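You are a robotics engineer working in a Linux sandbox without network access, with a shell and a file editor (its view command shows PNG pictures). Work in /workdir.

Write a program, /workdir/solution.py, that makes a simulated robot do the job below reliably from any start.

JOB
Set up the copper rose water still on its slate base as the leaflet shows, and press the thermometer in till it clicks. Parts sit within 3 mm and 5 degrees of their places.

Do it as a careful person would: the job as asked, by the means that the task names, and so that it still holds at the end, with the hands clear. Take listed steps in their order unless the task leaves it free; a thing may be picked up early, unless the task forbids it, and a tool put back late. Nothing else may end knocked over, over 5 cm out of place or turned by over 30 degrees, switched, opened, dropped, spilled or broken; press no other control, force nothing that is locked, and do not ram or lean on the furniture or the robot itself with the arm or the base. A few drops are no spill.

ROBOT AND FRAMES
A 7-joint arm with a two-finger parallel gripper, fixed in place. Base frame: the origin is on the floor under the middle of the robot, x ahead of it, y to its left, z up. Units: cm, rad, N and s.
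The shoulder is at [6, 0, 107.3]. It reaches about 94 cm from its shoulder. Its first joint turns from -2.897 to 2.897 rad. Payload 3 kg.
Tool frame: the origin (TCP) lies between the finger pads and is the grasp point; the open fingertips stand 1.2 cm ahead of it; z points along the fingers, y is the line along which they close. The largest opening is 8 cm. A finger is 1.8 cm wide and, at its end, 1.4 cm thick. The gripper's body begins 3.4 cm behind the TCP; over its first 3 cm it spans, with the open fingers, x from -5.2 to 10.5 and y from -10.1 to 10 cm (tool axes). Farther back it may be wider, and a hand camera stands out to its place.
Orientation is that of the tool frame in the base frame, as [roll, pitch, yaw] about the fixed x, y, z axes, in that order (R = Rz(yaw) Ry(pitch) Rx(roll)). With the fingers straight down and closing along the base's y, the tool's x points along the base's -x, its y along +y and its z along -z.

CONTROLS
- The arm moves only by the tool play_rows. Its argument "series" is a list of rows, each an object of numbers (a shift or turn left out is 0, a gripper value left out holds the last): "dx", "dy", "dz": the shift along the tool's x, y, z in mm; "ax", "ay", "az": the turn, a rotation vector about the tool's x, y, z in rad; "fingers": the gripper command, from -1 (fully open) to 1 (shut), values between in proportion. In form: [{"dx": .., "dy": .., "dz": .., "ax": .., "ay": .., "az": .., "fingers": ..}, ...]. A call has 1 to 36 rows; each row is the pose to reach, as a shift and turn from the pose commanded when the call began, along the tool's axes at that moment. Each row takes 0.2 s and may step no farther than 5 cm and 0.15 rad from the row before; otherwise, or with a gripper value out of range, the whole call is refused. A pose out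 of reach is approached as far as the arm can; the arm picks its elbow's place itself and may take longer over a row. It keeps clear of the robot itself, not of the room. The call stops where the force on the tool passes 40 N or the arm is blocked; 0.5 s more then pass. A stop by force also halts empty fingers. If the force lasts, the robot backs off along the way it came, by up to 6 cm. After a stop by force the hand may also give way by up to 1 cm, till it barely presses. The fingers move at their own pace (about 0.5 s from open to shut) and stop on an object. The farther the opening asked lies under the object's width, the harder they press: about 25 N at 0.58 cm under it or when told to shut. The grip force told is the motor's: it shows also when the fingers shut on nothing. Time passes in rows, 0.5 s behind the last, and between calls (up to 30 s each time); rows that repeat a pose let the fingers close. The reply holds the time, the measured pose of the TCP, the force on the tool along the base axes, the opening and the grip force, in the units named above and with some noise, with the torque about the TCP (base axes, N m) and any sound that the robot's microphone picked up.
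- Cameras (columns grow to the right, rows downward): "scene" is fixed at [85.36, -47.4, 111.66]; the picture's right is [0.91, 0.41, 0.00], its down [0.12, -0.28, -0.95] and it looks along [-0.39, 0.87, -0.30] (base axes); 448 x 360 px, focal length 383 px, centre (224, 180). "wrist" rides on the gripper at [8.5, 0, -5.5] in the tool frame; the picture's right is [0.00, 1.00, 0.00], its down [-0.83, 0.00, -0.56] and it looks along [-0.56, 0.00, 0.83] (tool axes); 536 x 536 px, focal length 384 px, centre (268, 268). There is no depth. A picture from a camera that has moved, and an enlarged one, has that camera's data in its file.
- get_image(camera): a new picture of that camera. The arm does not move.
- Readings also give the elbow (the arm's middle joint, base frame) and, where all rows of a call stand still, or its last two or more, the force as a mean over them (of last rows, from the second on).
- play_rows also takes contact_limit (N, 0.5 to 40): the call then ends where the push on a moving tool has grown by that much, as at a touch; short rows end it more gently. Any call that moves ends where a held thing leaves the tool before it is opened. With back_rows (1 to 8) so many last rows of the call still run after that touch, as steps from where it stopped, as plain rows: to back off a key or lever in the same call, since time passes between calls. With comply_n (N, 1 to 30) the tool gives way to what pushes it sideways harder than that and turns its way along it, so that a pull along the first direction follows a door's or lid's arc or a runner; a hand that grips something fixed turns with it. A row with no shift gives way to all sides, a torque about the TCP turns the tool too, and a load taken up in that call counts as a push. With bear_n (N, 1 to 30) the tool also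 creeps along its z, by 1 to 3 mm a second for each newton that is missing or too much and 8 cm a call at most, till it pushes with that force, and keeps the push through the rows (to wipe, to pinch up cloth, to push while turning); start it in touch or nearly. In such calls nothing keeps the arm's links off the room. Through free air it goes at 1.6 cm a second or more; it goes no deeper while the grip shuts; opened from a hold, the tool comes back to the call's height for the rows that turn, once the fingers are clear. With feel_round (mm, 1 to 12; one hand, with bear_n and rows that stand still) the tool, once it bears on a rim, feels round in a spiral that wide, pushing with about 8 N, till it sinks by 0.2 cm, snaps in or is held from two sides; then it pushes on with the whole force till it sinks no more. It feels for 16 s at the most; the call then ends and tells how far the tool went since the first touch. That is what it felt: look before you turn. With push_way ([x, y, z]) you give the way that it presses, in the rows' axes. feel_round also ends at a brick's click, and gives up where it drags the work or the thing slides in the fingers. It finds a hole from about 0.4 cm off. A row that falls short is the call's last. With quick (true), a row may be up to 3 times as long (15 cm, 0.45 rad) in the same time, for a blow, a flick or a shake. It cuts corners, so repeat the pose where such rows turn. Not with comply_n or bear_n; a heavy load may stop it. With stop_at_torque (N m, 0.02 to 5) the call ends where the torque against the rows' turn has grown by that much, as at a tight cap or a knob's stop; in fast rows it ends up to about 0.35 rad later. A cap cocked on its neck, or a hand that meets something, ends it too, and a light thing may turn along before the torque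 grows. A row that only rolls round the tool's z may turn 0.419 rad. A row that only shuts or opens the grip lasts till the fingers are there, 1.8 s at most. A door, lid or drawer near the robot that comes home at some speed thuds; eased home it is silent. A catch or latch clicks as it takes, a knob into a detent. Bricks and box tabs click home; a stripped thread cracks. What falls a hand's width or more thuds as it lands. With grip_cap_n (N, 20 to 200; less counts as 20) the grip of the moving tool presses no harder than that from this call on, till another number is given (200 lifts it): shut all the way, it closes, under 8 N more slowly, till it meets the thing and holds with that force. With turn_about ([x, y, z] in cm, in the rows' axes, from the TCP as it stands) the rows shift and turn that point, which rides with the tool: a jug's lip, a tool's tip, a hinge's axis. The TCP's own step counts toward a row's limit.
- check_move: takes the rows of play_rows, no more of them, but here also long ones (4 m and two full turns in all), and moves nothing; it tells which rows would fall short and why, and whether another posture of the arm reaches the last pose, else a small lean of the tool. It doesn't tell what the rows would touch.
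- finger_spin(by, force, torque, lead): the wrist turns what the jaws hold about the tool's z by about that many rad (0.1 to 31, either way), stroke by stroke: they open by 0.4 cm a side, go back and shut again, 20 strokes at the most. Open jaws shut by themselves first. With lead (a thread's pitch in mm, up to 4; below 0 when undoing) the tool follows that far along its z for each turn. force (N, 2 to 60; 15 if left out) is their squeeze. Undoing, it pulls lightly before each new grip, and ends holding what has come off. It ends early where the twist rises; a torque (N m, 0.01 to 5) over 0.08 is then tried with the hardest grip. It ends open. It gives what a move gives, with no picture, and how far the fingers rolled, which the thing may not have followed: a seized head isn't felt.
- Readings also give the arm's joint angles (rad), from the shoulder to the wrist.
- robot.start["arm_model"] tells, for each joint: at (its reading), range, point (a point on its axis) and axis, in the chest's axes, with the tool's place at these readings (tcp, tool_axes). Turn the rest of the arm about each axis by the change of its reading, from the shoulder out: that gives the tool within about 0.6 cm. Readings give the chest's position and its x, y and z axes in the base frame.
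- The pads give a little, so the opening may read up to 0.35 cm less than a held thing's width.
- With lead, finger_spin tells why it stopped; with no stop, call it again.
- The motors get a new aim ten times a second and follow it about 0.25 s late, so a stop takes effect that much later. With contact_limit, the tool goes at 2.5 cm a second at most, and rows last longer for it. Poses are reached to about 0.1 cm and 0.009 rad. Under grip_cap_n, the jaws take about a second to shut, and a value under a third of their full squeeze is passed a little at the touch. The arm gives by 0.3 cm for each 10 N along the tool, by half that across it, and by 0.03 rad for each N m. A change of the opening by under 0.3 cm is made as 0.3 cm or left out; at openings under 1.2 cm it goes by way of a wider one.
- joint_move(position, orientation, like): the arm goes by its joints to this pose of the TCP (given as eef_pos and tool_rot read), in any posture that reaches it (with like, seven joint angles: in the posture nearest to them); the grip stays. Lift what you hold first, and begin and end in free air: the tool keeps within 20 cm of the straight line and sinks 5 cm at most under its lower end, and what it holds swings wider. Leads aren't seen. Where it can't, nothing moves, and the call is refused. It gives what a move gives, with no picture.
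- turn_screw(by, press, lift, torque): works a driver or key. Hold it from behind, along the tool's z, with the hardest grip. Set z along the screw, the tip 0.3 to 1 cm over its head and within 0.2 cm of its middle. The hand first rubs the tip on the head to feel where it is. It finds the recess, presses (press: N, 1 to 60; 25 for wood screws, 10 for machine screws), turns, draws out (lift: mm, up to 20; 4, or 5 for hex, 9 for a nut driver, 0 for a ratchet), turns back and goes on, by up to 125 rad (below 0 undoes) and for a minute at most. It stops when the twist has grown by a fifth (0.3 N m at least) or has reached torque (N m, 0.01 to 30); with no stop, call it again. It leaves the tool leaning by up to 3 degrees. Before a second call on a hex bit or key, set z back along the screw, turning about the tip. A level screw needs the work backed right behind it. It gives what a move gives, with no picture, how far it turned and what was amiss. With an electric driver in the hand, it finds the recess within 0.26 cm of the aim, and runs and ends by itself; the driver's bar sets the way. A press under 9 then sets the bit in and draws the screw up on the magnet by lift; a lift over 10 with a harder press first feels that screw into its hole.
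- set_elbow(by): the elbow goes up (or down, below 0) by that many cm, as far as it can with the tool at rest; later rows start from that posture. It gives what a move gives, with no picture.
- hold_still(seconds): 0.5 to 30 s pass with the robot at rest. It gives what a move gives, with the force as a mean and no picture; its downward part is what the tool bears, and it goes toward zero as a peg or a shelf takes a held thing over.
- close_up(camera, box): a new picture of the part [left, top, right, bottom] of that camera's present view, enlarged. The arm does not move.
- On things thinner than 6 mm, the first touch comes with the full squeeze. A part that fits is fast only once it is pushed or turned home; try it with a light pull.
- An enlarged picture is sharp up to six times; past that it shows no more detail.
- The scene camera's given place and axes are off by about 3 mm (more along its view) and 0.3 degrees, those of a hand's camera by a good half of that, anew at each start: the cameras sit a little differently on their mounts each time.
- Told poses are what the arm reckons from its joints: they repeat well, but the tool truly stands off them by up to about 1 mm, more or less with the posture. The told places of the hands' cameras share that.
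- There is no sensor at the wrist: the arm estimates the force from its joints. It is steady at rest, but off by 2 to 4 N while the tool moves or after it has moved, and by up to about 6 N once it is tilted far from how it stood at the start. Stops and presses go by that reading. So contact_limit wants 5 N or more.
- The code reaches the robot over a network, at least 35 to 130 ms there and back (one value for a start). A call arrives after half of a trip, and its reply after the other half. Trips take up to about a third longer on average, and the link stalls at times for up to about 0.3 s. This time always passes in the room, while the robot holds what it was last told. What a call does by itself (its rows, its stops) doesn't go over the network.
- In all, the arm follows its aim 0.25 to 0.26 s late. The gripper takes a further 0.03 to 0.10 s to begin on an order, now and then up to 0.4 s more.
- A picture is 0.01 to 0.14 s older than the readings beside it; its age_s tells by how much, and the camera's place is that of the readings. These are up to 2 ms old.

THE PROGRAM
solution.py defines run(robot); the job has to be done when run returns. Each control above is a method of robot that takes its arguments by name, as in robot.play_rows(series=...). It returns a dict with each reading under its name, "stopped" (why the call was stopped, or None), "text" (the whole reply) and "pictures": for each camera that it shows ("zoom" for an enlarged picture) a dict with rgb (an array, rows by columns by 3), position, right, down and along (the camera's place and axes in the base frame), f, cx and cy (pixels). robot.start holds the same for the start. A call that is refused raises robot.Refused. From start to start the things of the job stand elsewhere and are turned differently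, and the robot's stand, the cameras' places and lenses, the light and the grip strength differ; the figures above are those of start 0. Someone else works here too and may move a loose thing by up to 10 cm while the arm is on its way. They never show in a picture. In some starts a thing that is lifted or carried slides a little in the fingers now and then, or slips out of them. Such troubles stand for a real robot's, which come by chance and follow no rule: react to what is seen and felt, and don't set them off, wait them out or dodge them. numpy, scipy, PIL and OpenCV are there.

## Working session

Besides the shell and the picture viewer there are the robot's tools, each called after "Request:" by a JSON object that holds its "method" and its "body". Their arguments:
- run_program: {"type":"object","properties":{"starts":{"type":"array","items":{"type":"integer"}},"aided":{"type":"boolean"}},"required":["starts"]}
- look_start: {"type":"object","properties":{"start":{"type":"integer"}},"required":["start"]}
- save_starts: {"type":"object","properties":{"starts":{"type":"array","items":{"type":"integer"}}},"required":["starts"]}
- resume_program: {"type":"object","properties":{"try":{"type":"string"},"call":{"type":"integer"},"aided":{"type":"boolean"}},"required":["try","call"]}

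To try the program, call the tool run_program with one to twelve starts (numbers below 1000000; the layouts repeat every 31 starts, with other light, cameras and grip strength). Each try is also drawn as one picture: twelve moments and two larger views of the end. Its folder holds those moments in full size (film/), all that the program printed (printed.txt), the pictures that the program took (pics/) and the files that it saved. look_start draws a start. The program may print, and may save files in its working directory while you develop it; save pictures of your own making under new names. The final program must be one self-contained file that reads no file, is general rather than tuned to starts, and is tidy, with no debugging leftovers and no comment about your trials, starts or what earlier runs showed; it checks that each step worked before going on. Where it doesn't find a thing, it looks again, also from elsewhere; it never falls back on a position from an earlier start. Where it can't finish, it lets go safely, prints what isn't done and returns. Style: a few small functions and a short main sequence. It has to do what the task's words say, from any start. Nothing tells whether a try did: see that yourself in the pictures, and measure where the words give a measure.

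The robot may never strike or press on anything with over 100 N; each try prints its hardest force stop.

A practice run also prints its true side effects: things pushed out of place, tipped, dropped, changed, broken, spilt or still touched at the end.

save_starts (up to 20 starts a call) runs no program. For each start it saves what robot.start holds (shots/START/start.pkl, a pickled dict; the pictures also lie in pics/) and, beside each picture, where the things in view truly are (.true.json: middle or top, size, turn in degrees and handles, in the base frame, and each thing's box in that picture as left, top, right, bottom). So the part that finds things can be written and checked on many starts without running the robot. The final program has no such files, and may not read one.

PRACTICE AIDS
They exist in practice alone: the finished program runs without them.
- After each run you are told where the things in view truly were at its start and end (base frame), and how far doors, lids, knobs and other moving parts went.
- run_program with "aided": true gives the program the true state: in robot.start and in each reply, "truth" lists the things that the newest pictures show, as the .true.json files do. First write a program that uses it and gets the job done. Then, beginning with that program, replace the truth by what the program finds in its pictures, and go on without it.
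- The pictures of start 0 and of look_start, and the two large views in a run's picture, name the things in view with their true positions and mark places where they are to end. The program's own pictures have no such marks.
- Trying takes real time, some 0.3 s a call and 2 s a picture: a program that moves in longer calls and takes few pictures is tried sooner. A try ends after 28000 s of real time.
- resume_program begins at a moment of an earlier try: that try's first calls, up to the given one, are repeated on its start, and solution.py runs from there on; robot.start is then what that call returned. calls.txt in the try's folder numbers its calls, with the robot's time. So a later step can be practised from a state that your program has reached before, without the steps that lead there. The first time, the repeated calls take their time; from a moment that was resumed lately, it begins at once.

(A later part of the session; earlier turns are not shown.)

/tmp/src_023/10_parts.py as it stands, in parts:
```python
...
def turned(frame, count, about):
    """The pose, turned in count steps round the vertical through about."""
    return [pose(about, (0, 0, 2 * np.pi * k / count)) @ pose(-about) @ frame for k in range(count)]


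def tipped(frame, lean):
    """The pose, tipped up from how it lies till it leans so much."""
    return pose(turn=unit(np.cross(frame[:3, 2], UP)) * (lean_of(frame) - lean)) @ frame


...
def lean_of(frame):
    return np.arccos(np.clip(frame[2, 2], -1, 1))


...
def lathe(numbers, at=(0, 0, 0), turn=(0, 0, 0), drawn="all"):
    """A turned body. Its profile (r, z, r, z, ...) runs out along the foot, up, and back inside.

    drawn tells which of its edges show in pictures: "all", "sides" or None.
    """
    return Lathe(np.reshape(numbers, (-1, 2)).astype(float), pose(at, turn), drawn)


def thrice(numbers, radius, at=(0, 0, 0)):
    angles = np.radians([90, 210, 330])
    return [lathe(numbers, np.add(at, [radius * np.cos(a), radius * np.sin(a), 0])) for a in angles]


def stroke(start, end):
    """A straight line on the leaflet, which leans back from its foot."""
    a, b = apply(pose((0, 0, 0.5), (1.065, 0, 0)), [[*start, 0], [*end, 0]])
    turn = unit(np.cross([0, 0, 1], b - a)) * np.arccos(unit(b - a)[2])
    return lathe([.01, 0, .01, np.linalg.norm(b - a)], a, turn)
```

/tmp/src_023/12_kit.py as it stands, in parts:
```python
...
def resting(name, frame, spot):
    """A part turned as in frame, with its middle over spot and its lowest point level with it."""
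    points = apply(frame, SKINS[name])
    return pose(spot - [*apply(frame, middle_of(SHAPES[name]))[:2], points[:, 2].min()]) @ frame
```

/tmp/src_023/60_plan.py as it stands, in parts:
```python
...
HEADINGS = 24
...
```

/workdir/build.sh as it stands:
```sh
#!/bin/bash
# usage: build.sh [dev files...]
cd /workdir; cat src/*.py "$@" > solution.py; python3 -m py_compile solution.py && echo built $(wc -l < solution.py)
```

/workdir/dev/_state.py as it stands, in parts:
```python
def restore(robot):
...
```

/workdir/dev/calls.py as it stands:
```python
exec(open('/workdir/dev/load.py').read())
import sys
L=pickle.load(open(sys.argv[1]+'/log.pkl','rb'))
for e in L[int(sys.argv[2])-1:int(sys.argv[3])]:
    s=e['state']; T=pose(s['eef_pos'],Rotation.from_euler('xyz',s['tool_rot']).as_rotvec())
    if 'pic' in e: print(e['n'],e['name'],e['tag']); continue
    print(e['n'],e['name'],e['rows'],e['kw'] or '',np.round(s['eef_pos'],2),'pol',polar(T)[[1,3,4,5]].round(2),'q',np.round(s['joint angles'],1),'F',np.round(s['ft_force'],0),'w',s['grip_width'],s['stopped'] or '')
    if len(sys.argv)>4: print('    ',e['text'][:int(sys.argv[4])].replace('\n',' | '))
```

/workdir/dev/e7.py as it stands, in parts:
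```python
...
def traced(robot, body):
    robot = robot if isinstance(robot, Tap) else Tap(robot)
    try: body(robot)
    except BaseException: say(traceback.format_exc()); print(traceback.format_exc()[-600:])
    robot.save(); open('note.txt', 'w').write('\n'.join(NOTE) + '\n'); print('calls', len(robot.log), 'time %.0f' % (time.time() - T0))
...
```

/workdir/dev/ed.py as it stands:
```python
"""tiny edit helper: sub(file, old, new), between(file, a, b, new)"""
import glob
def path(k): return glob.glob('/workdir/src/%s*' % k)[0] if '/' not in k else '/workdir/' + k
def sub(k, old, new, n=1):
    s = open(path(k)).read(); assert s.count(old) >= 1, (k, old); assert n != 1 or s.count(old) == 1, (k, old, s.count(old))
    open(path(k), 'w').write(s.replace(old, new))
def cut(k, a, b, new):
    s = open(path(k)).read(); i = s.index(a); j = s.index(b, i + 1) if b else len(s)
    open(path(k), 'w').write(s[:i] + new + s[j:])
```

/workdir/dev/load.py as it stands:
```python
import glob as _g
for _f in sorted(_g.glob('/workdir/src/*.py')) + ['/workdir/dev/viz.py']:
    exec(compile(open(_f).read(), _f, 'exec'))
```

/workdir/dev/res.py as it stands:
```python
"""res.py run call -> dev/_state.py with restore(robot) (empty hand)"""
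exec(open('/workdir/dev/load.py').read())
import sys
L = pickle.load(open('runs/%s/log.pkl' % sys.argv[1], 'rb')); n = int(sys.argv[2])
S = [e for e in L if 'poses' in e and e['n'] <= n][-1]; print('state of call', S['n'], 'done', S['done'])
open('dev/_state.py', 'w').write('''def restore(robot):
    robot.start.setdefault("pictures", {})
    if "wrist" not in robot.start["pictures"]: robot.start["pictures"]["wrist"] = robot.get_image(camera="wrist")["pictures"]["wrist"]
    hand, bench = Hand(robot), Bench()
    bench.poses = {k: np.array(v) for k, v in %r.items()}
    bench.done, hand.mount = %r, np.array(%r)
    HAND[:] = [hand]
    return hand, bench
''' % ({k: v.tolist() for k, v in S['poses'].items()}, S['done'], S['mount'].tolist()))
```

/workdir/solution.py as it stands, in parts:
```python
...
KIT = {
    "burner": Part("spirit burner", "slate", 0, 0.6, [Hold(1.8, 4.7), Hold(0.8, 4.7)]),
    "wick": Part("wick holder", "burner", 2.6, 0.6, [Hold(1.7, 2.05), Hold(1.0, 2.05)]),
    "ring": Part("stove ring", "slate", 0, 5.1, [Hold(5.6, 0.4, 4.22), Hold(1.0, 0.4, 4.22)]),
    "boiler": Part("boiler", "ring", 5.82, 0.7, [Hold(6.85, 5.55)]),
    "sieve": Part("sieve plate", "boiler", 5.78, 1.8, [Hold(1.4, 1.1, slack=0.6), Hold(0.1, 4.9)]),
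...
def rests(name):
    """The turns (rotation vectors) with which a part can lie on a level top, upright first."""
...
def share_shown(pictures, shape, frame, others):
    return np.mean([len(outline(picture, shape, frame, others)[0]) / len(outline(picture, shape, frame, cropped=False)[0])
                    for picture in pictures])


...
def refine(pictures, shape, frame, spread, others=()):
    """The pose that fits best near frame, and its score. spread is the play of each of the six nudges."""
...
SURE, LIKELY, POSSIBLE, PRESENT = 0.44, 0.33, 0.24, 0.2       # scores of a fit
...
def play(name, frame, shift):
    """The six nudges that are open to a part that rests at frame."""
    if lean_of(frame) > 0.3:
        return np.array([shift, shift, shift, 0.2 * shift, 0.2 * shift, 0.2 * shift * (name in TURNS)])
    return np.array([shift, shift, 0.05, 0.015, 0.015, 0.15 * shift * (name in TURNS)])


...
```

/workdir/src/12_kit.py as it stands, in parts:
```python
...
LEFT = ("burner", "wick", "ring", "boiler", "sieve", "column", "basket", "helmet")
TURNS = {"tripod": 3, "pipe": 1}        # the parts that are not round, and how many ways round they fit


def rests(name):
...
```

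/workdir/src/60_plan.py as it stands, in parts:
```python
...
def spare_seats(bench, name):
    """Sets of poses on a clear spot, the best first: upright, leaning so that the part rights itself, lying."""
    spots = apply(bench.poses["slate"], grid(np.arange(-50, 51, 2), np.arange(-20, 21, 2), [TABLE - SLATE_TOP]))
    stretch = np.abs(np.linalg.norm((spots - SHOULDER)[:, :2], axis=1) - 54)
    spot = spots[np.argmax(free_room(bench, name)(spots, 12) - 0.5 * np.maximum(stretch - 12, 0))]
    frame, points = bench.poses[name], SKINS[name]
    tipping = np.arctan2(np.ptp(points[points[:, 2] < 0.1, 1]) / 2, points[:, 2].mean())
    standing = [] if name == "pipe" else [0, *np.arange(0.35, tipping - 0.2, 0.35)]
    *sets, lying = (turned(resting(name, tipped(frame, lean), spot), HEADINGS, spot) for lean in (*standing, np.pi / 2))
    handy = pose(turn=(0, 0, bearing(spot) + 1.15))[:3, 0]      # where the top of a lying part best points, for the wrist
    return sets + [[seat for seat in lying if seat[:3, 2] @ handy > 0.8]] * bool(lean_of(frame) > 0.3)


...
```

```bash
cd /workdir && python3 - <<'E'
import sys; sys.path.insert(0,'dev')
from ed import *
sub('12', '''TURNS = {"tripod": 3, "pipe": 1}        # the parts that are not round, and how many ways round they fit
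''', '''TURNS = {"tripod": 3, "pipe": 1}        # the parts that are not round, and how many ways round they fit
TOP_HEAVY = ("sieve", "helmet", "lid")  # laid quite on their sides, these would fall over onto their tops
''')
sub('60', '''    *sets, lying = (turned(resting(name, tipped(frame, lean), spot), HEADINGS, spot) for lean in (*standing, np.pi / 2))
''', '''    leans = (*standing, 1.25 if name in TOP_HEAVY else np.pi / 2)
    *sets, lying = (turned(resting(name, tipped(frame, lean), spot), HEADINGS, spot) for lean in leans)
''')
E
python3 dev/calls.py runs/023_start12 225 262 60; cat dev/e7.py; cat dev/log.py
```

```text
225 get_image 
226 play_rows 14  [24.7  55.73 95.53] pol [58.78  1.37  0.   -0.  ] q [ 0.8  0.3  0.4  2.  -0.1  0.8 -1.3] F [ 0. -1.  0.] w 8.0 
     clock: 424.1 | eef_pos: [24.7, 55.73, 95.53] | tool_rot: [3.142,
227 set_elbow 0 {'by': 30} [24.69 55.73 95.53] pol [58.78  1.37  0.   -0.  ] q [ 0.8  0.3  0.4  2.  -0.1  0.8 -1.3] F [ 0. -1.  0.] w 8.0 
     clock: 424.9 | eef_pos: [24.69, 55.73, 95.53] | tool_rot: [3.142
228 get_image 
229 play_rows 22  [ 2.49 47.9  95.47] pol [48.03 -1.19 -0.   -0.01] q [ 1.1 -0.   0.5  2.4  0.   0.7  1.2] F [-0.  0.  0.] w 8.0 
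     clock: 431.7 | eef_pos: [2.49, 47.9, 95.47] | tool_rot: [-3.142,
230 set_elbow 0 {'by': 30} [ 2.49 47.91 95.47] pol [48.04 -1.19 -0.   -0.01] q [ 1.1 -0.   0.5  2.4  0.   0.7  1.2] F [-0.  0.  0.] w 8.0 
     clock: 432.6 | eef_pos: [2.49, 47.91, 95.47] | tool_rot: [-3.142
231 get_image 
232 play_rows 14  [ 6.1  54.36 95.53] pol [54.36  0.09 -0.    0.45] q [ 1.2  0.4  0.5  1.8 -0.2  1.4  0. ] F [-0. -0.  1.] w 8.0 
     clock: 436.1 | eef_pos: [6.1, 54.36, 95.53] | tool_rot: [3.136, 
233 set_elbow 0 {'by': 30} [ 6.09 54.36 95.54] pol [54.36  0.09 -0.    0.45] q [ 1.2  0.4  0.5  1.8 -0.2  1.4  0. ] F [-0. -0.  1.] w 8.0 
     clock: 436.9 | eef_pos: [6.09, 54.36, 95.54] | tool_rot: [3.136,
234 get_image 
235 play_rows 14  [10.78 48.69 95.57] pol [48.92  1.39  0.    0.  ] q [ 0.9 -0.   0.5  2.4  0.   0.7 -1.4] F [-1. -0. -1.] w 8.0 
     clock: 440.4 | eef_pos: [10.78, 48.69, 95.57] | tool_rot: [-3.14
236 set_elbow 0 {'by': 30} [10.77 48.7  95.56] pol [48.93  1.39  0.    0.  ] q [ 0.9 -0.   0.5  2.4  0.   0.7 -1.4] F [-1. -0. -1.] w 8.0 
     clock: 441.3 | eef_pos: [10.77, 48.7, 95.56] | tool_rot: [-3.14,
237 get_image 
238 play_rows 20  [ 41.8   44.57 114.33] pol [57.17  0.   -0.    0.45] q [ 0.7  0.4  0.3  1.3 -0.1  1.9  0.1] F [ 1. -0. -1.] w 8.0 
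     clock: 448.3 | eef_pos: [41.8, 44.57, 114.33] | tool_rot: [3.14,
239 get_image 
240 play_rows 16  [  4.41  54.12 102.06] pol [54.14 -0.    0.    0.45] q [ 1.1  0.3  0.5  1.7 -0.1  1.6  0.1] F [ 1. -0.  1.] w 8.0 
     clock: 452.2 | eef_pos: [4.41, 54.12, 102.06] | tool_rot: [-3.13
241 set_elbow 0 {'by': 30} [  4.45  54.13 102.09] pol [54.15 -0.    0.    0.45] q [ 1.1  0.3  0.5  1.7 -0.1  1.6  0.1] F [ 1. -1.  1.] w 8.0 
     clock: 453.1 | eef_pos: [4.45, 54.13, 102.09] | tool_rot: [-3.13
242 get_image 
243 play_rows 21  [ 4.78 48.39 84.99] pol [48.41  0.08  0.    0.82] q [ 1.2  0.7  0.5  1.8 -0.3  1.6  0.1] F [ 1.  1. -0.] w 6.21 
     clock: 467.8 | eef_pos: [4.78, 48.39, 84.99] | tool_rot: [-3.138
244 close_up see helmet
245 play_rows 4  [ 4.75 48.41 81.59] pol [48.43  0.08 -0.01  0.82] q [ 1.2  0.8  0.5  1.7 -0.3  1.6  0.2] F [ 0.  1. -1.] w 6.21 
     clock: 469.4 | eef_pos: [4.75, 48.41, 81.59] | tool_rot: [3.133,
246 play_rows 6 {'contact_limit': 6} [ 4.66 48.38 79.09] pol [48.4   0.07 -0.01  0.82] q [ 1.2  0.8  0.4  1.7 -0.3  1.5  0.2] F [ 2. -0.  0.] w 6.21 
     clock: 471.2 | eef_pos: [4.66, 48.38, 79.09] | tool_rot: [3.133,
247 play_rows 1 {'grip_cap_n': 25} [ 4.7  48.41 79.21] pol [48.43  0.08 -0.01  0.81] q [ 1.2  0.8  0.4  1.7 -0.3  1.5  0.2] F [ 1. -2.  3.] w 4.93 
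     clock: 472.7 | eef_pos: [4.7, 48.41, 79.21] | tool_rot: [3.133, 
248 play_rows 7  [ 4.65 48.42 83.08] pol [48.44  0.08 -0.01  0.82] q [ 1.2  0.7  0.5  1.8 -0.3  1.6  0.1] F [ 1.  2. -2.] w 4.93 
     clock: 474.7 | eef_pos: [4.65, 48.42, 83.08] | tool_rot: [3.133,
249 play_rows 4  [ 4.74 48.4  87.09] pol [48.42  0.08 -0.01  0.82] q [ 1.2  0.7  0.5  1.8 -0.3  1.6  0.1] F [ 2.  1. -3.] w 4.93 
     clock: 476.0 | eef_pos: [4.74, 48.4, 87.09] | tool_rot: [3.133, 
250 close_up grip helmet
251 play_rows 10  [ 2.52 60.05 82.07] pol [60.15  0.58  0.    0.17] q [ 1.1  0.7  0.5  1.9 -0.6  0.9 -0.2] F [-1. -2.  0.] w 4.93 
     clock: 479.0 | eef_pos: [2.52, 60.05, 82.07] | tool_rot: [-3.139
252 close_up grip helmet
253 play_rows 6 {'contact_limit': 6} [ 2.48 60.05 79.69] pol [60.15  0.58 -0.01  0.17] q [ 1.2  0.7  0.5  1.9 -0.6  0.9 -0.2] F [ 0. -0. -1.] w 4.93 
     clock: 481.0 | eef_pos: [2.48, 60.05, 79.69] | tool_rot: [3.131,
254 play_rows 10 {'contact_limit': 6} [ 2.54 60.09 78.55] pol [60.19  0.58 -0.01  0.17] q [ 1.2  0.8  0.5  1.8 -0.6  0.9 -0.2] F [-0. -1. -1.] w 4.93 stopped in row 10: the force on the tool changed by as much as was asked; the commanded pose now lies on the row's line, as far along as the tool got
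     clock: 483.7 | eef_pos: [2.54, 60.09, 78.55] | tool_rot: [3.131,
255 play_rows 1  [ 2.53 60.08 78.54] pol [60.18  0.58 -0.01  0.17] q [ 1.2  0.8  0.5  1.8 -0.6  0.9 -0.2] F [-0. -1. -1.] w 6.21 
     clock: 484.7 | eef_pos: [2.53, 60.08, 78.54] | tool_rot: [3.131,
256 play_rows 7  [ 2.55 60.1  84.52] pol [60.2   0.58 -0.01  0.17] q [ 1.1  0.6  0.6  1.9 -0.5  0.9 -0.2] F [ 0. -0. -0.] w 6.21 
     clock: 486.7 | eef_pos: [2.55, 60.1, 84.52] | tool_rot: [3.131, 
257 play_rows 14  [  3.07  65.86 103.63] pol [65.93 -0.66 -0.    0.45] q [ 1.2  0.7  0.5  1.2 -0.   1.7  0.7] F [ 0. -0.  0.] w 8.0 
     clock: 490.1 | eef_pos: [3.07, 65.86, 103.63] | tool_rot: [3.136
258 set_elbow 0 {'by': 30} [  3.05  65.86 103.63] pol [65.93 -0.66 -0.    0.45] q [1.4 0.7 0.2 1.2 0.1 1.7 0.6] F [-0.  0. -0.] w 8.0 
     clock: 491.3 | eef_pos: [3.05, 65.86, 103.63] | tool_rot: [3.136
259 get_image 
260 play_rows 15  [ -2.31  65.51 103.57] pol [66.03  0.66 -0.    0.46] q [ 1.6  0.7  0.4  1.1 -0.4  1.7 -0.5] F [-0.  1. -0.] w 8.0 
     clock: 495.0 | eef_pos: [-2.31, 65.51, 103.57] | tool_rot: [3.14
261 get_image 
262 play_rows 19  [-3.12 60.14 95.51] pol [60.83 -1.17  0.   -0.  ] q [ 1.5  0.3  0.2  2.  -0.1  0.9  1.2] F [-1. -1.  1.] w 8.0 
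     clock: 500.0 | eef_pos: [-3.12, 60.14, 95.51] | tool_rot: [-3.13
import traceback, sys
T0 = time.time(); NOTE = []; G = globals()
def say(*a): NOTE.append(' '.join(map(str, a)))
def wrap(f):
    old = G[f.__name__[2:]]; G[f.__name__[2:]] = lambda *a, **k: f(old, *a, **k)
def tr(hand, name):
    x = [x for x in hand.robot.truth or [] if x['name'] == LONG[name]]
    return x[0] if x else None
def centre(name, F):
    P = SKINS[name]; return apply(F, (P.min(0) + P.max(0)) / 2 * [0, 0, 1] + 0)
def err(hand, name, F):
    x = tr(hand, name)
    if x and name == 'tripod' and x['tilt'] < 5: x = dict(x, centre=true_pose(x)[:3, 3] + [0, 0, 6.15])
    return 'lean %.1f' % np.degrees(lean_of(F)) if x is None else 'e%s t%s/%.1f' % ((centre(name, F) - x['centre']).round(2), x['tilt'], np.degrees(lean_of(F)))
HAND = []
@wrap
def w_see(f, hand, bench, name, frame, spread):
    hand.robot.tag = 'see ' + name; F, s = f(hand, bench, name, frame, spread); hand.robot.log[-1].update(guess=frame, fit=F, poses=dict(bench.poses), done=list(bench.done), mount=hand.mount); hand.robot.tag = ''
    say(' see#%d %.2f d%s' % (len(hand.robot.log), s, (F - frame)[:3, 3].round(2)), err(hand, name, F)); return F, s
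@wrap
def w_check_grip(f, hand):
    hand.robot.tag = 'grip ' + hand.held; g = hand.grip.part
    try: f(hand)
    finally:
        hand.robot.log[-1].update(guess=hand.tool @ g, fit=hand.tool @ hand.grip.part, hold=tuple(hand.grip.hold), mount=hand.mount); hand.robot.tag = ''
        d = hand.grip.part @ inv(g)
        say(' grip#%d w%.2f d%s%s' % (len(hand.robot.log), hand.opening, d[:3, 3].round(2), turn_of(d).round(2)), err(hand, hand.held, hand.tool @ hand.grip.part))
@wrap
def w_lower(f, hand, seat, depth):
    f(hand, seat, depth); say(' lower#%d h%.2f' % (len(hand.robot.log), above(hand, seat)), 'touch' if hand.reply['stopped'] else '')
@wrap
def w_choose_grip(f, bench, name, seats, holds, *ig):
    t = time.time(); g = f(bench, name, seats, holds, *ig)
    say(' plan lean %.0f->%.0f' % (np.degrees(lean_of(bench.poses[name])), np.degrees(lean_of(seats[0]))), 'none' if g is None else 'tilt %.0f hold %.1f pick %.1f seat %.1f' % (180 - np.degrees(lean_of(g.part)), g.hold.height,
        awkwardness(name, bench.poses[name], g, bench.gauge(name)), best_seat(name, seats, g, bench.gauge(name))[0]), '%.0fs' % (time.time() - t)); return g
@wrap
def w_fit_part(f, hand, bench, name):
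    HAND[:] = [hand]; say(name, '#%d' % len(hand.robot.log), 't%.0f/%.0f' % (hand.reply['clock'], time.time() - T0)); hand.robot.log[-1].update(poses=dict(bench.poses), done=list(bench.done), mount=hand.mount); f(hand, bench, name)
@wrap
def w_set_aside(f, hand, bench, name, grip, seats):
    say(' ASIDE', name); f(hand, bench, name, grip, seats)
@wrap
def w_shift_leaflet(f, hand, bench, name):
    a = bench.poses['leaflet']; f(hand, bench, name); d = inv(a) @ bench.poses['leaflet']; say(' LEAFLET#%d' % len(hand.robot.log), d[:3, 3], turn_of(d))
@wrap
def w_free_hand(f, hand, bench):
    say(' TROUBLE#%d' % len(hand.robot.log), sys.exc_info()[1]); f(hand, bench)
@wrap
def w_survey(f, hand, bench):
    HAND[:] = [hand]; m = bench.missing()
    if m: say(' SURVEY#%d' % len(hand.robot.log), m if len(m) < 16 else '')
    f(hand, bench)
@wrap
def w_find_tumbled(f, pictures, bench, name, spot):
    t = time.time(); F, s = f(pictures, bench, name, spot); hand = HAND[0]
    hand.robot.log[-1].setdefault('hunts', []).append(dict(name=name, spot=spot, fit=F, score=s, poses=dict(bench.poses), mount=hand.mount))
    say(' HUNT#%d' % len(hand.robot.log), name, spot.round(1), '%.2f' % s, '' if F is None else err(hand, name, F), '%.0fs' % (time.time() - t)); return F, s
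@wrap
def w_review(f, hand, bench):
    d = list(bench.done); f(hand, bench)
    if d != bench.done: say(' UNDONE', set(d) - set(bench.done))
@wrap
def w_press_in(f, hand, bench):
    n = len(hand.robot.log); seat = pose(seat_of(bench, hand.held)[:3, 3], (0, 0, yaw_of(hand.tool @ hand.grip.part))); goal = seat @ inv(hand.grip.part)
    try: f(hand, bench)
    finally: say(' press', *['%s%s F%.0f%s;' % ({k[0]: v for k, v in e['kw'].items() if k in ('bear_n', 'feel_round')} or '', (e['state']['eef_pos'] - goal[:3, 3]).round(2), e['state']['ft_force'][2], ' SNAP' * ('heard' in e['text'])) for e in hand.robot.log[n + 2:]])
def traced(robot, body):
    robot = robot if isinstance(robot, Tap) else Tap(robot)
    try: body(robot)
    except BaseException: say(traceback.format_exc()); print(traceback.format_exc()[-600:])
    robot.save(); open('note.txt', 'w').write('\n'.join(NOTE) + '\n'); print('calls', len(robot.log), 'time %.0f' % (time.time() - T0))
_run = run
def run(robot): traced(robot, _run)
import pickle, time, json
np.set_printoptions(precision=2, suppress=True, linewidth=200)
LONG = dict(zip(['burner','wick','ring','boiler','sieve','column','basket','helmet','bottle','funnel','tripod','pot','coil','lid','pipe','thermometer'],
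 ['spirit burner','wick holder','stove ring','copper boiler','sieve plate','copper column','petal basket','copper helmet','rose water bottle','steel funnel','tripod','cooler pot','cooling coil','cooler lid','swan neck pipe','dial thermometer']))
def true_pose(x):
    c = np.array([*x['centre'][:2], x['foot_top_z'][0]]); a = np.radians(x['yaw'])
    F = pose(c, (0, 0, a))
    if x['name'] == 'tripod': F = F @ pose((0, -0.47, 0))
    return F
class Tap:
    """dev only: records every call"""
    def __init__(s, robot):
        s._r = robot; s.start = robot.start; s.Refused = robot.Refused; s.log = []; s.tag = ''; s.last = robot.start; s.truth = robot.start.get('truth')
    def __getattr__(s, name):
        f = getattr(s._r, name)
        def call(**kw):
            r = f(**kw)
            if 'eef_pos' in r: s.last = r
            if r.get('truth'): s.truth = r['truth']
            e = dict(n=len(s.log) + 1, name=name, tag=s.tag, kw={k: v for k, v in kw.items() if k != 'series'}, rows=len(kw.get('series', [])), truth=r.get('truth') if r['pictures'] else None,
                     state={k: v for k, v in s.last.items() if k not in ('pictures', 'truth', 'text', 'arm_model')}, text=r['text'])
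            for p in r['pictures'].values(): e['pic'] = {k: v for k, v in p.items() if k != 'rgb'}
            s.log.append(e)
            return r
        return call
    def save(s): pickle.dump(s.log, open('log.pkl', 'wb'))
```

```bash
cd /workdir && python3 dev/res.py 023_start12 239 && cat > dev/x4.py <<'E'
def body(robot):
    hand, bench = restore(robot)
    print(np.degrees(lean_of(bench.poses.get('helmet', np.eye(4)))))
    tried, step = [], fit_part
    while 'helmet' not in bench.done and len(tried) < 8:
        tried.append(1)
        try:
            step(hand, bench, 'helmet'); step = fit_part
        except Trouble as t:
            print(t); step = recover
    print(bench.done)
def run(robot): traced(robot, body)
E
./build.sh dev/log.py dev/e7.py dev/_state.py dev/x4.py; ls runs | tail -12
```

```text
state of call 239 done ['burner', 'wick', 'ring', 'boiler', 'sieve', 'column', 'basket']
built 1390
022_start23
022_start4
022_start7
022_start9
023_start11
023_start12
023_start14
023_start15
023_start17
023_start19
023_start25
023_start3
```

Request:
{"method": "resume_program", "body": {"try": "023_start12", "call": 239, "aided": true}}

```text
start 12: the program ran to its end; ended at 448 s after 0 calls; force stops 0; side effects: none; picture: runs/024_start12/film.png
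truly, at the start (base frame, cm): spirit burner middle [17.4, 38.2, 75.6], turned 90.0 degrees; wick holder middle [29.5, 27.4, 77.7], turned -45.0 degrees; stove ring middle [23.5, 47.8, 77.3], turned -44.0 degrees; copper boiler middle [33.4, 60.1, 77.8], turned -133.0 degrees; sieve plate middle [22.6, 30.3, 74.9], turned 22.0 degrees; copper column middle [18.5, 76.2, 77.1], turned -179.0 degrees; petal basket middle [6.7, 48.0, 76.8], turned 166.0 degrees; copper helmet middle [13.2, 56.8, 77.1], turned 72.0 degrees; rose water bottle middle [51.7, -1.1, 77.4], turned 106.0 degrees; steel funnel middle [37.8, 11.6, 76.0], turned 24.0 degrees; tripod middle [69.6, 22.6, 80.2], turned 138.0 degrees; cooler pot middle [58.0, 14.0, 77.9], turned -18.0 degrees; cooling coil middle [44.3, 17.7, 79.7], turned 40.0 degrees; cooler lid middle [78.9, 13.0, 75.1], turned -123.0 degrees; swan neck pipe middle [37.0, 28.5, 78.5], turned -45.0 degrees; dial thermometer middle [60.0, -0.3, 75.3], turned 18.0 degrees
truly, at the end (base frame, cm): stove ring middle [39.2, 41.2, 79.1], turned -60.0 degrees; copper boiler middle [39.1, 41.2, 85.4], turned -149.0 degrees; copper column middle [39.2, 41.2, 91.3], turned 151.0 degrees; petal basket middle [39.2, 41.2, 92.4], turned 121.0 degrees; copper helmet middle [4.6, 49.9, 76.6], turned -177.0 degrees; rose water bottle middle [51.7, -1.1, 77.4], turned 106.0 degrees; steel funnel middle [37.8, 11.6, 76.0], turned 24.0 degrees; tripod middle [69.6, 22.6, 80.2], turned 138.0 degrees; cooler pot middle [58.0, 14.0, 77.9], turned -18.0 degrees; cooling coil middle [44.3, 17.7, 79.7], turned 40.0 degrees; cooler lid middle [78.9, 13.0, 75.1], turned -123.0 degrees; swan neck pipe middle [37.0, 28.5, 78.5], turned -45.0 degrees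; dial thermometer middle [60.0, -0.3, 75.3], turned 18.0 degrees; slate base middle [44.4, 35.9, 75.5], turned -45.0 degrees; leaflet middle [69.3, 53.6, 87.3], turned -44.0 degrees
126.76475984422225
__name__[2:]]; G[f.__name__[2:]] = lambda *a, **k: f(old, *a, **k)
                                                                 ~^^^^^^^^^^^^^^
  File "solution.py", line 1335, in w_fit_part
    HAND[:] = [hand]; say(name, '#%d' % len(hand.robot.log), 't%.0f/%.0f' % (hand.reply['clock'], time.time() - T0)); hand.robot.log[-1].update(poses=dict(bench.poses), done=list(bench.done), mount=hand.mount); f(hand, bench, name)
                                                                                                                      ~~~~~~~~~~~~~~^^^^
IndexError: list index out of range

calls 0 time 161
```

```bash
cd /workdir && sed -i 's/    print(np.degrees(lean_of(bench.poses.get/    hand.look(); print(np.degrees(lean_of(bench.poses.get/' dev/x4.py && ./build.sh dev/log.py dev/e7.py dev/_state.py dev/x4.py
```

```text
built 1390
```

Request:
{"method": "resume_program", "body": {"try": "023_start12", "call": 239, "aided": true}}

```text
start 12: the program ran to its end; ended at 550 s after 50 calls; force stops 0; side effects: none; picture: runs/025_start12/film.png
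truly, at the start (base frame, cm): spirit burner middle [17.4, 38.2, 75.6], turned 90.0 degrees; wick holder middle [29.5, 27.4, 77.7], turned -45.0 degrees; stove ring middle [23.5, 47.8, 77.3], turned -44.0 degrees; copper boiler middle [33.4, 60.1, 77.8], turned -133.0 degrees; sieve plate middle [22.6, 30.3, 74.9], turned 22.0 degrees; copper column middle [18.5, 76.2, 77.1], turned -179.0 degrees; petal basket middle [6.7, 48.0, 76.8], turned 166.0 degrees; copper helmet middle [13.2, 56.8, 77.1], turned 72.0 degrees; rose water bottle middle [51.7, -1.1, 77.4], turned 106.0 degrees; steel funnel middle [37.8, 11.6, 76.0], turned 24.0 degrees; tripod middle [69.6, 22.6, 80.2], turned 138.0 degrees; cooler pot middle [58.0, 14.0, 77.9], turned -18.0 degrees; cooling coil middle [44.3, 17.7, 79.7], turned 40.0 degrees; cooler lid middle [78.9, 13.0, 75.1], turned -123.0 degrees; swan neck pipe middle [37.0, 28.5, 78.5], turned -45.0 degrees; dial thermometer middle [60.0, -0.3, 75.3], turned 18.0 degrees
truly, at the end (base frame, cm): stove ring middle [39.2, 41.2, 79.1], turned -60.0 degrees; copper boiler middle [39.1, 41.2, 85.4], turned -149.0 degrees; copper column middle [39.2, 41.2, 91.3], turned 151.0 degrees; petal basket middle [39.2, 41.2, 92.4], turned 121.0 degrees; copper helmet middle [39.1, 41.2, 96.5], turned 42.0 degrees; rose water bottle middle [51.7, -1.1, 77.4], turned 106.0 degrees; steel funnel middle [37.8, 11.6, 76.0], turned 24.0 degrees; tripod middle [69.6, 22.6, 80.2], turned 138.0 degrees; cooler pot middle [58.0, 14.0, 77.9], turned -18.0 degrees; cooling coil middle [44.3, 17.7, 79.7], turned 40.0 degrees; cooler lid middle [78.9, 13.0, 75.1], turned -123.0 degrees; swan neck pipe middle [37.0, 28.5, 78.5], turned -45.0 degrees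; dial thermometer middle [60.0, -0.3, 75.3], turned 18.0 degrees; slate base middle [44.4, 35.9, 75.5], turned -45.0 degrees; leaflet middle [69.3, 53.6, 87.3], turned -44.0 degrees
126.76475984422225
['burner', 'wick', 'ring', 'boiler', 'sieve', 'column', 'basket', 'helmet']
calls 50 time 68
```

```bash
cd /workdir && cat runs/025_start12/note.txt
```

```text
helmet #1 t448/0
 plan lean 127->0 none 1s
 plan lean 127->0 none 3s
 plan lean 127->20 none 3s
 plan lean 127->72 tilt 80 hold 0.0 pick 1.0 seat 0.1 1s
 ASIDE helmet
 see#6 0.61 d[-0.04 -0.    0.08] e[-0.06 -0.01  0.02] t128/126.5
 grip#12 w4.90 d[-0.38  0.05 -0.27][-0.02  0.   -0.01] e[-0.06 -0.03  0.02] t127/126.6
 grip#14 w4.90 d[ 0.04  0.02 -0.02][-0. -0. -0.] e[-0.07 -0.14 -0.01] t72/71.6
 lower#16 h0.14 
 HUNT#30 helmet [ 0.6 62.5 74. ] 0.50 e[-0.05 -0.02 -0.06] t59/59.7 2s
helmet #30 t508/40
 plan lean 60->0 tilt 20 hold 5.7 pick 2.0 seat 0.2 0s
 see#35 0.70 d[0.06 0.14 0.01] e[-0.01  0.08 -0.01] t59/58.7
 grip#41 w1.74 d[0.04 0.03 0.03][ 0.01  0.   -0.01] e[0.05 0.06 0.01] t59/58.6
 grip#44 w1.74 d[0.03 0.02 0.01][ 0.    0.   -0.01] e[-0.04 -0.07  0.01] t0/0.3
 lower#47 h0.05 
 see#50 0.75 d[-0.03 -0.03  0.02] e[-0.06 -0.08  0.01] t0/0.2
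```

```bash
cd /workdir && cat > build.sh <<'E'
#!/bin/bash
# usage: build.sh [dev files...]
cd /workdir
python3 - "$@" <<'P'
import sys, glob, re
text = ''
for f in sorted(glob.glob('src/*.py')) + sys.argv[1:]:
    t = open(f).read().strip('\n')
    text += ('' if not text else '\n' if f.startswith('src/12') else '\n\n\n') + t
open('solution.py', 'w').write(re.sub(r'\n{4,}', '\n\n\n', text) + '\n')
P
python3 -m py_compile solution.py && echo built $(wc -l < solution.py)
E
./build.sh; python3 -m pyflakes solution.py 2>&1 | head; python3 - <<'E'
import ast, re
src = open('/workdir/solution.py').read()
tree = ast.parse(src)
names = set()
for n in tree.body:
    if isinstance(n, (ast.FunctionDef, ast.ClassDef)): names.add(n.name)
    elif isinstance(n, ast.Assign):
        for t in n.targets:
            for x in ast.walk(t):
                if isinstance(x, ast.Name): names.add(x.id)
    elif isinstance(n, (ast.Import, ast.ImportFrom)):
        for a in n.names: names.add(a.asname or a.name)
    if isinstance(n, ast.ClassDef):
        for m in n.body:
            if isinstance(m, ast.FunctionDef): names.add(m.name)
print([n for n in names if len(re.findall(r'\b%s\b' % n, src)) < 2])
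print(sum(len(l) > 140 for l in src.split('\n')), max(map(len, src.split('\n'))))
E
sed -n 120,135p solution.py | cut -c1-150
```

```text
built 1270
python3.13: No module named pyflakes
['run']
13 194
}
SLATE = ([lathe([4.9, 0, 4.9, .6, 4.62, .6, 4.5, .48, 4.5, 0], (-7.75, 0, 0)),
          lathe([2.8, 0, 2.8, .5, 2.57, .5, 2.45, .38, 2.45, 0], (-7.75, 0, 0)),
          lathe([2.3, 0, 2.3, .6, 2.07, .6, 1.95, .48, 1.95, 0], (7.75, 0, 0))]
         + thrice([.85, 0, .85, 1.2, .61, 1.2, .46, 1.05, .46, 0], 4.55, (7.75, 0, 0)))
LEAFLET = ([stroke((x0, y), (x1, y)) for x0, x1, y in ((-21, 21, 0), (7.4, 19.6, 1.4), (7.4, 19.6, 7))]
           + [stroke((x, y0), (x, y1)) for x, y0, y1 in ((-21, 0, 18), (21, 0, 18), (7.4, 1.4, 7), (19.6, 1.4, 7))])
def middle_of(shape):
    return np.mean([apply(body.frame, [0, 0, body.profile[:, 1].mean()]) for body in shape], 0)


def skin(shape):
    """Points on the whole surface of a shape."""
    points = []
    for body in shape:
        for a, b in zip(body.profile, body.profile[1:]):
```

```bash
cd /workdir && sed -i "s/ else '\\\\n' if f.startswith('src\/12') else / else /" build.sh && cat > src/11_shapes.py <<'E'
SHAPES = {
    "burner": [lathe([0, 0, 2.3, 0, 2.35, .08, 2.35, 2.25, 2.05, 2.56, .89, 2.56, .89, 3.16, .64, 3.16, .54, 3.05, .54, 2.56, 0, 2.56])],
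    "wick": [lathe([0, 0, .44, 0, .44, .57, 1.02, .57, 1.02, 1.6, .34, 1.6, .34, 1.96, .27, 1.96, .27, 2.38, 0, 2.38])],
    "ring": [lathe([4.11, 0, 4.39, 0, 4.39, 6.57, 4.21, 6.57, 4.11, 6.46, 4.11, 0])],
    "boiler": [lathe([0, 0, 4.0, 0, 4.0, .72, 4.6, .72, 4.79, 1.2, 4.78, 3.55, 4.5, 4.56, 3.6, 5.45, 2.79, 5.79, 2.79, 7.58,
                      2.67, 7.58, 2.54, 7.39, 2.54, 5.79, 2.08, 5.79])],
    "sieve": [lathe([0, 0, 2.45, 0, 2.45, .2, .55, .2, .55, 1.68, .45, 1.78, 0, 1.78])],
    "column": [lathe([2.21, 0, 2.44, 0, 2.44, 1.0, 2.84, 1.0, 2.84, 1.4, 2.74, 1.5, 2.74, 5.7, 2.84, 5.7, 2.84, 6.2, 2.67, 6.2,
                      2.55, 6.07, 2.55, 1.4, 2.21, 1.4, 2.21, 0])],
    "basket": [lathe([0, 0, 2.3, 0, 2.44, .14, 2.44, 3.2, 2.36, 3.2, 2.36, 2.9]),
               lathe([2.35, 3.0, .55, 3.0], drawn=None),
               lathe([.55, 3.3, .55, 5.48, .45, 5.58, 0, 5.58])],
    "helmet": [lathe([0, 0, 2.44, 0, 2.44, 1.0, 2.85, 1.0, 3.35, 1.56, 3.58, 2.2, 3.33, 3.0, 2.52, 3.76, .9, 4.59, .9, 6.18,
                      .65, 6.18, .5, 6.03, .5, 4.1])],
    "bottle": [lathe([0, 0, 1.65, 0, 1.86, .22, 1.86, 1.39]),
               lathe([1.87, 1.39, 1.87, 4.17]),
               lathe([1.86, 4.17, 1.86, 4.66, 1.67, 5.14, 1.35, 5.4, .89, 5.62, .89, 6.77, .6, 6.77, .49, 5.82])],
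    "funnel": [lathe([0, 0, .45, 0, .45, 1.49, .95, 1.49, .95, 1.8, 2.1, 3.08, 2.1, 4.08, 2.03, 4.08, 2.03, 3.11, .33, 1.58, .33, 0])],
    "tripod": [lathe([3.68, 10.32, 4.05, 10.32, 4.05, 12.3, 3.78, 12.3, 3.68, 12.19, 3.68, 10.32]),
               *thrice([0, 0, .39, 0, .39, 11.9, .3, 12.0, 0, 12.0], 4.55)],
    "pot": [lathe([.5, 0, 3.57, 0, 3.57, 1.0, 4.04, 1.0, 4.04, 1.3, 3.85, 1.55, 3.85, 7.3, 4.02, 7.5, 4.02, 7.75, 3.78, 7.75,
                   3.67, 7.63, 3.67, .5, 1.0, .5, 1.0, 1.2, .75, 1.2, .5, .9, .5, 0])],
    "coil": [lathe([0, 0, .33, 0, .45, .12, .45, 2.41, 1.04, 2.41, 1.04, 2.8, 0, 2.8]),
             lathe([0, 8.21, .79, 8.21, .79, 11.38, .69, 11.38, .51, 11.2, .51, 10.0]),
             lathe([2.25, 3.25, 2.6, 3.65, 2.6, 6.95, 2.25, 7.35, 1.93, 6.95, 1.93, 3.65, 2.25, 3.25], drawn=None),
             lathe([2.61, 3.65, 2.61, 6.85], drawn="sides")],
    "lid": [lathe([.89, 0, 3.55, 0, 3.55, .58, 3.99, .58, 3.99, .76, 1.25, .76, 1.25, 2.18, .89, 2.18, .89, 0])],
    "pipe": [lathe([0, 2.08, .43, 2.08, .43, 3.2, .84, 3.2, .84, 3.67, .47, 3.67], (-7.75, 0, 0)),
             lathe([.47, 3.67, .47, 4.7], (-7.75, 0, 0), drawn="sides"),
             lathe([0, 0, .43, 0, .43, 1.16, .84, 1.16, .84, 1.61, .47, 1.61], (7.75, 0, 0)),
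             lathe([.47, 1.61, .47, 4.7], (7.75, 0, 0), drawn="sides"),
             lathe([.47, -6.6, .47, 6.6], (0, 0, 5.76), (0, np.pi / 2, 0), "sides"),
             lathe([0, 5.18, .78, 5.18, .78, 6.4]),
             lathe([.78, 6.4, .78, 7.65, .51, 7.65, .4, 7.51, .4, 6.4])],
    "thermometer": [lathe([0, 0, .32, 0, .32, 1.09, .7, 1.09, .7, 1.47, 1.5, 1.47, 1.5, 2.55, 1.36, 2.68, 0, 2.68])],
}
SLATE = [lathe([4.9, 0, 4.9, .6, 4.62, .6, 4.5, .48, 4.5, 0], (-7.75, 0, 0)),
         lathe([2.8, 0, 2.8, .5, 2.57, .5, 2.45, .38, 2.45, 0], (-7.75, 0, 0)),
         lathe([2.3, 0, 2.3, .6, 2.07, .6, 1.95, .48, 1.95, 0], (7.75, 0, 0)),
         *thrice([.85, 0, .85, 1.2, .61, 1.2, .46, 1.05, .46, 0], 4.55, (7.75, 0, 0))]
LEAFLET = [*(stroke((x0, y), (x1, y)) for x0, x1, y in ((-21, 21, 0), (7.4, 19.6, 1.4), (7.4, 19.6, 7))),
           *(stroke((x, y0), (x, y1)) for x, y0, y1 in ((-21, 0, 18), (21, 0, 18), (7.4, 1.4, 7), (19.6, 1.4, 7)))]
E
./build.sh; python3 - <<'E'
import numpy as np
a = {}; b = {}
exec(open('/tmp/src_023/10_parts.py').read() + open('/tmp/src_023/11_shapes.py').read(), a)
exec(open('/workdir/src/10_parts.py').read() + open('/workdir/src/11_shapes.py').read(), b)
def same(x, y): return len(x) == len(y) and all(np.array_equal(p.profile, q.profile) and np.array_equal(p.frame, q.frame) and p.drawn == q.drawn for p, q in zip(x, y))
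print(all(same(a['SHAPES'][k], b['SHAPES'][k]) for k in a['SHAPES']), same(a['SLATE'], b['SLATE']), same(a['LEAFLET'], b['LEAFLET']))
E
awk 'length>140 {print FILENAME": "FNR": "$0}' src/*.py
```

```text
built 1286
True True True
src/12_kit.py: 74:     return [(0, lean, 0) for lean in np.unique(np.arccos(-hull.equations[lengths > 0.15 * np.ptp(hull.points, axis=0).max(), 1]).round(2).tolist() + [0])]
src/50_find.py: 175:     return share_shown([picture], shape, frame, others) > 0.7 and refine([picture], shape, frame, play(name, frame, 0.2), others)[1] < PRESENT
```

```bash
cd /workdir && python3 - <<'E'
import sys; sys.path.insert(0,'dev')
from ed import *
sub('12', '''    return [(0, lean, 0) for lean in np.unique(np.arccos(-hull.equations[lengths > 0.15 * np.ptp(hull.points, axis=0).max(), 1]).round(2).tolist() + [0])]
''', '''    leans = np.arccos(-hull.equations[lengths > 0.15 * np.ptp(hull.points, axis=0).max(), 1])
    return [(0, lean, 0) for lean in np.unique([0, *leans.round(2)])]
''')
sub('50', '''    return share_shown([picture], shape, frame, others) > 0.7 and refine([picture], shape, frame, play(name, frame, 0.2), others)[1] < PRESENT
''', '''    shown = share_shown([picture], shape, frame, others) > 0.7
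    return shown and refine([picture], shape, frame, play(name, frame, 0.2), others)[1] < PRESENT
''')
E
./build.sh; cp -r src /tmp/src_026; cp solution.py /tmp/final_026.py; python3 -c "
exec(open('solution.py').read())
for n in KIT: print(n, [round(np.degrees(r[1] or r[0])) for r in rests(n)])"
```

```text
built 1288
burner [0, 90, 152, 180]
wick [0, 45, 90, 134, 180]
ring [0, 90, 180]
boiler [0, 91, 120, 180]
sieve [0, 142, 180]
column [0, 68, 90, 180]
basket [0, 90, 129, 180]
helmet [0, 60, 127, 180]
bottle [0, 89, 90, 116, 180]
funnel [0, 62, 90, 180]
tripod [0, 83, 180]
pot [0, 90, 180]
coil [0, 58, 90, 112]
lid [0, 152, 180]
pipe [0, 90, -90]
thermometer [0, 51, 90, 180]
```

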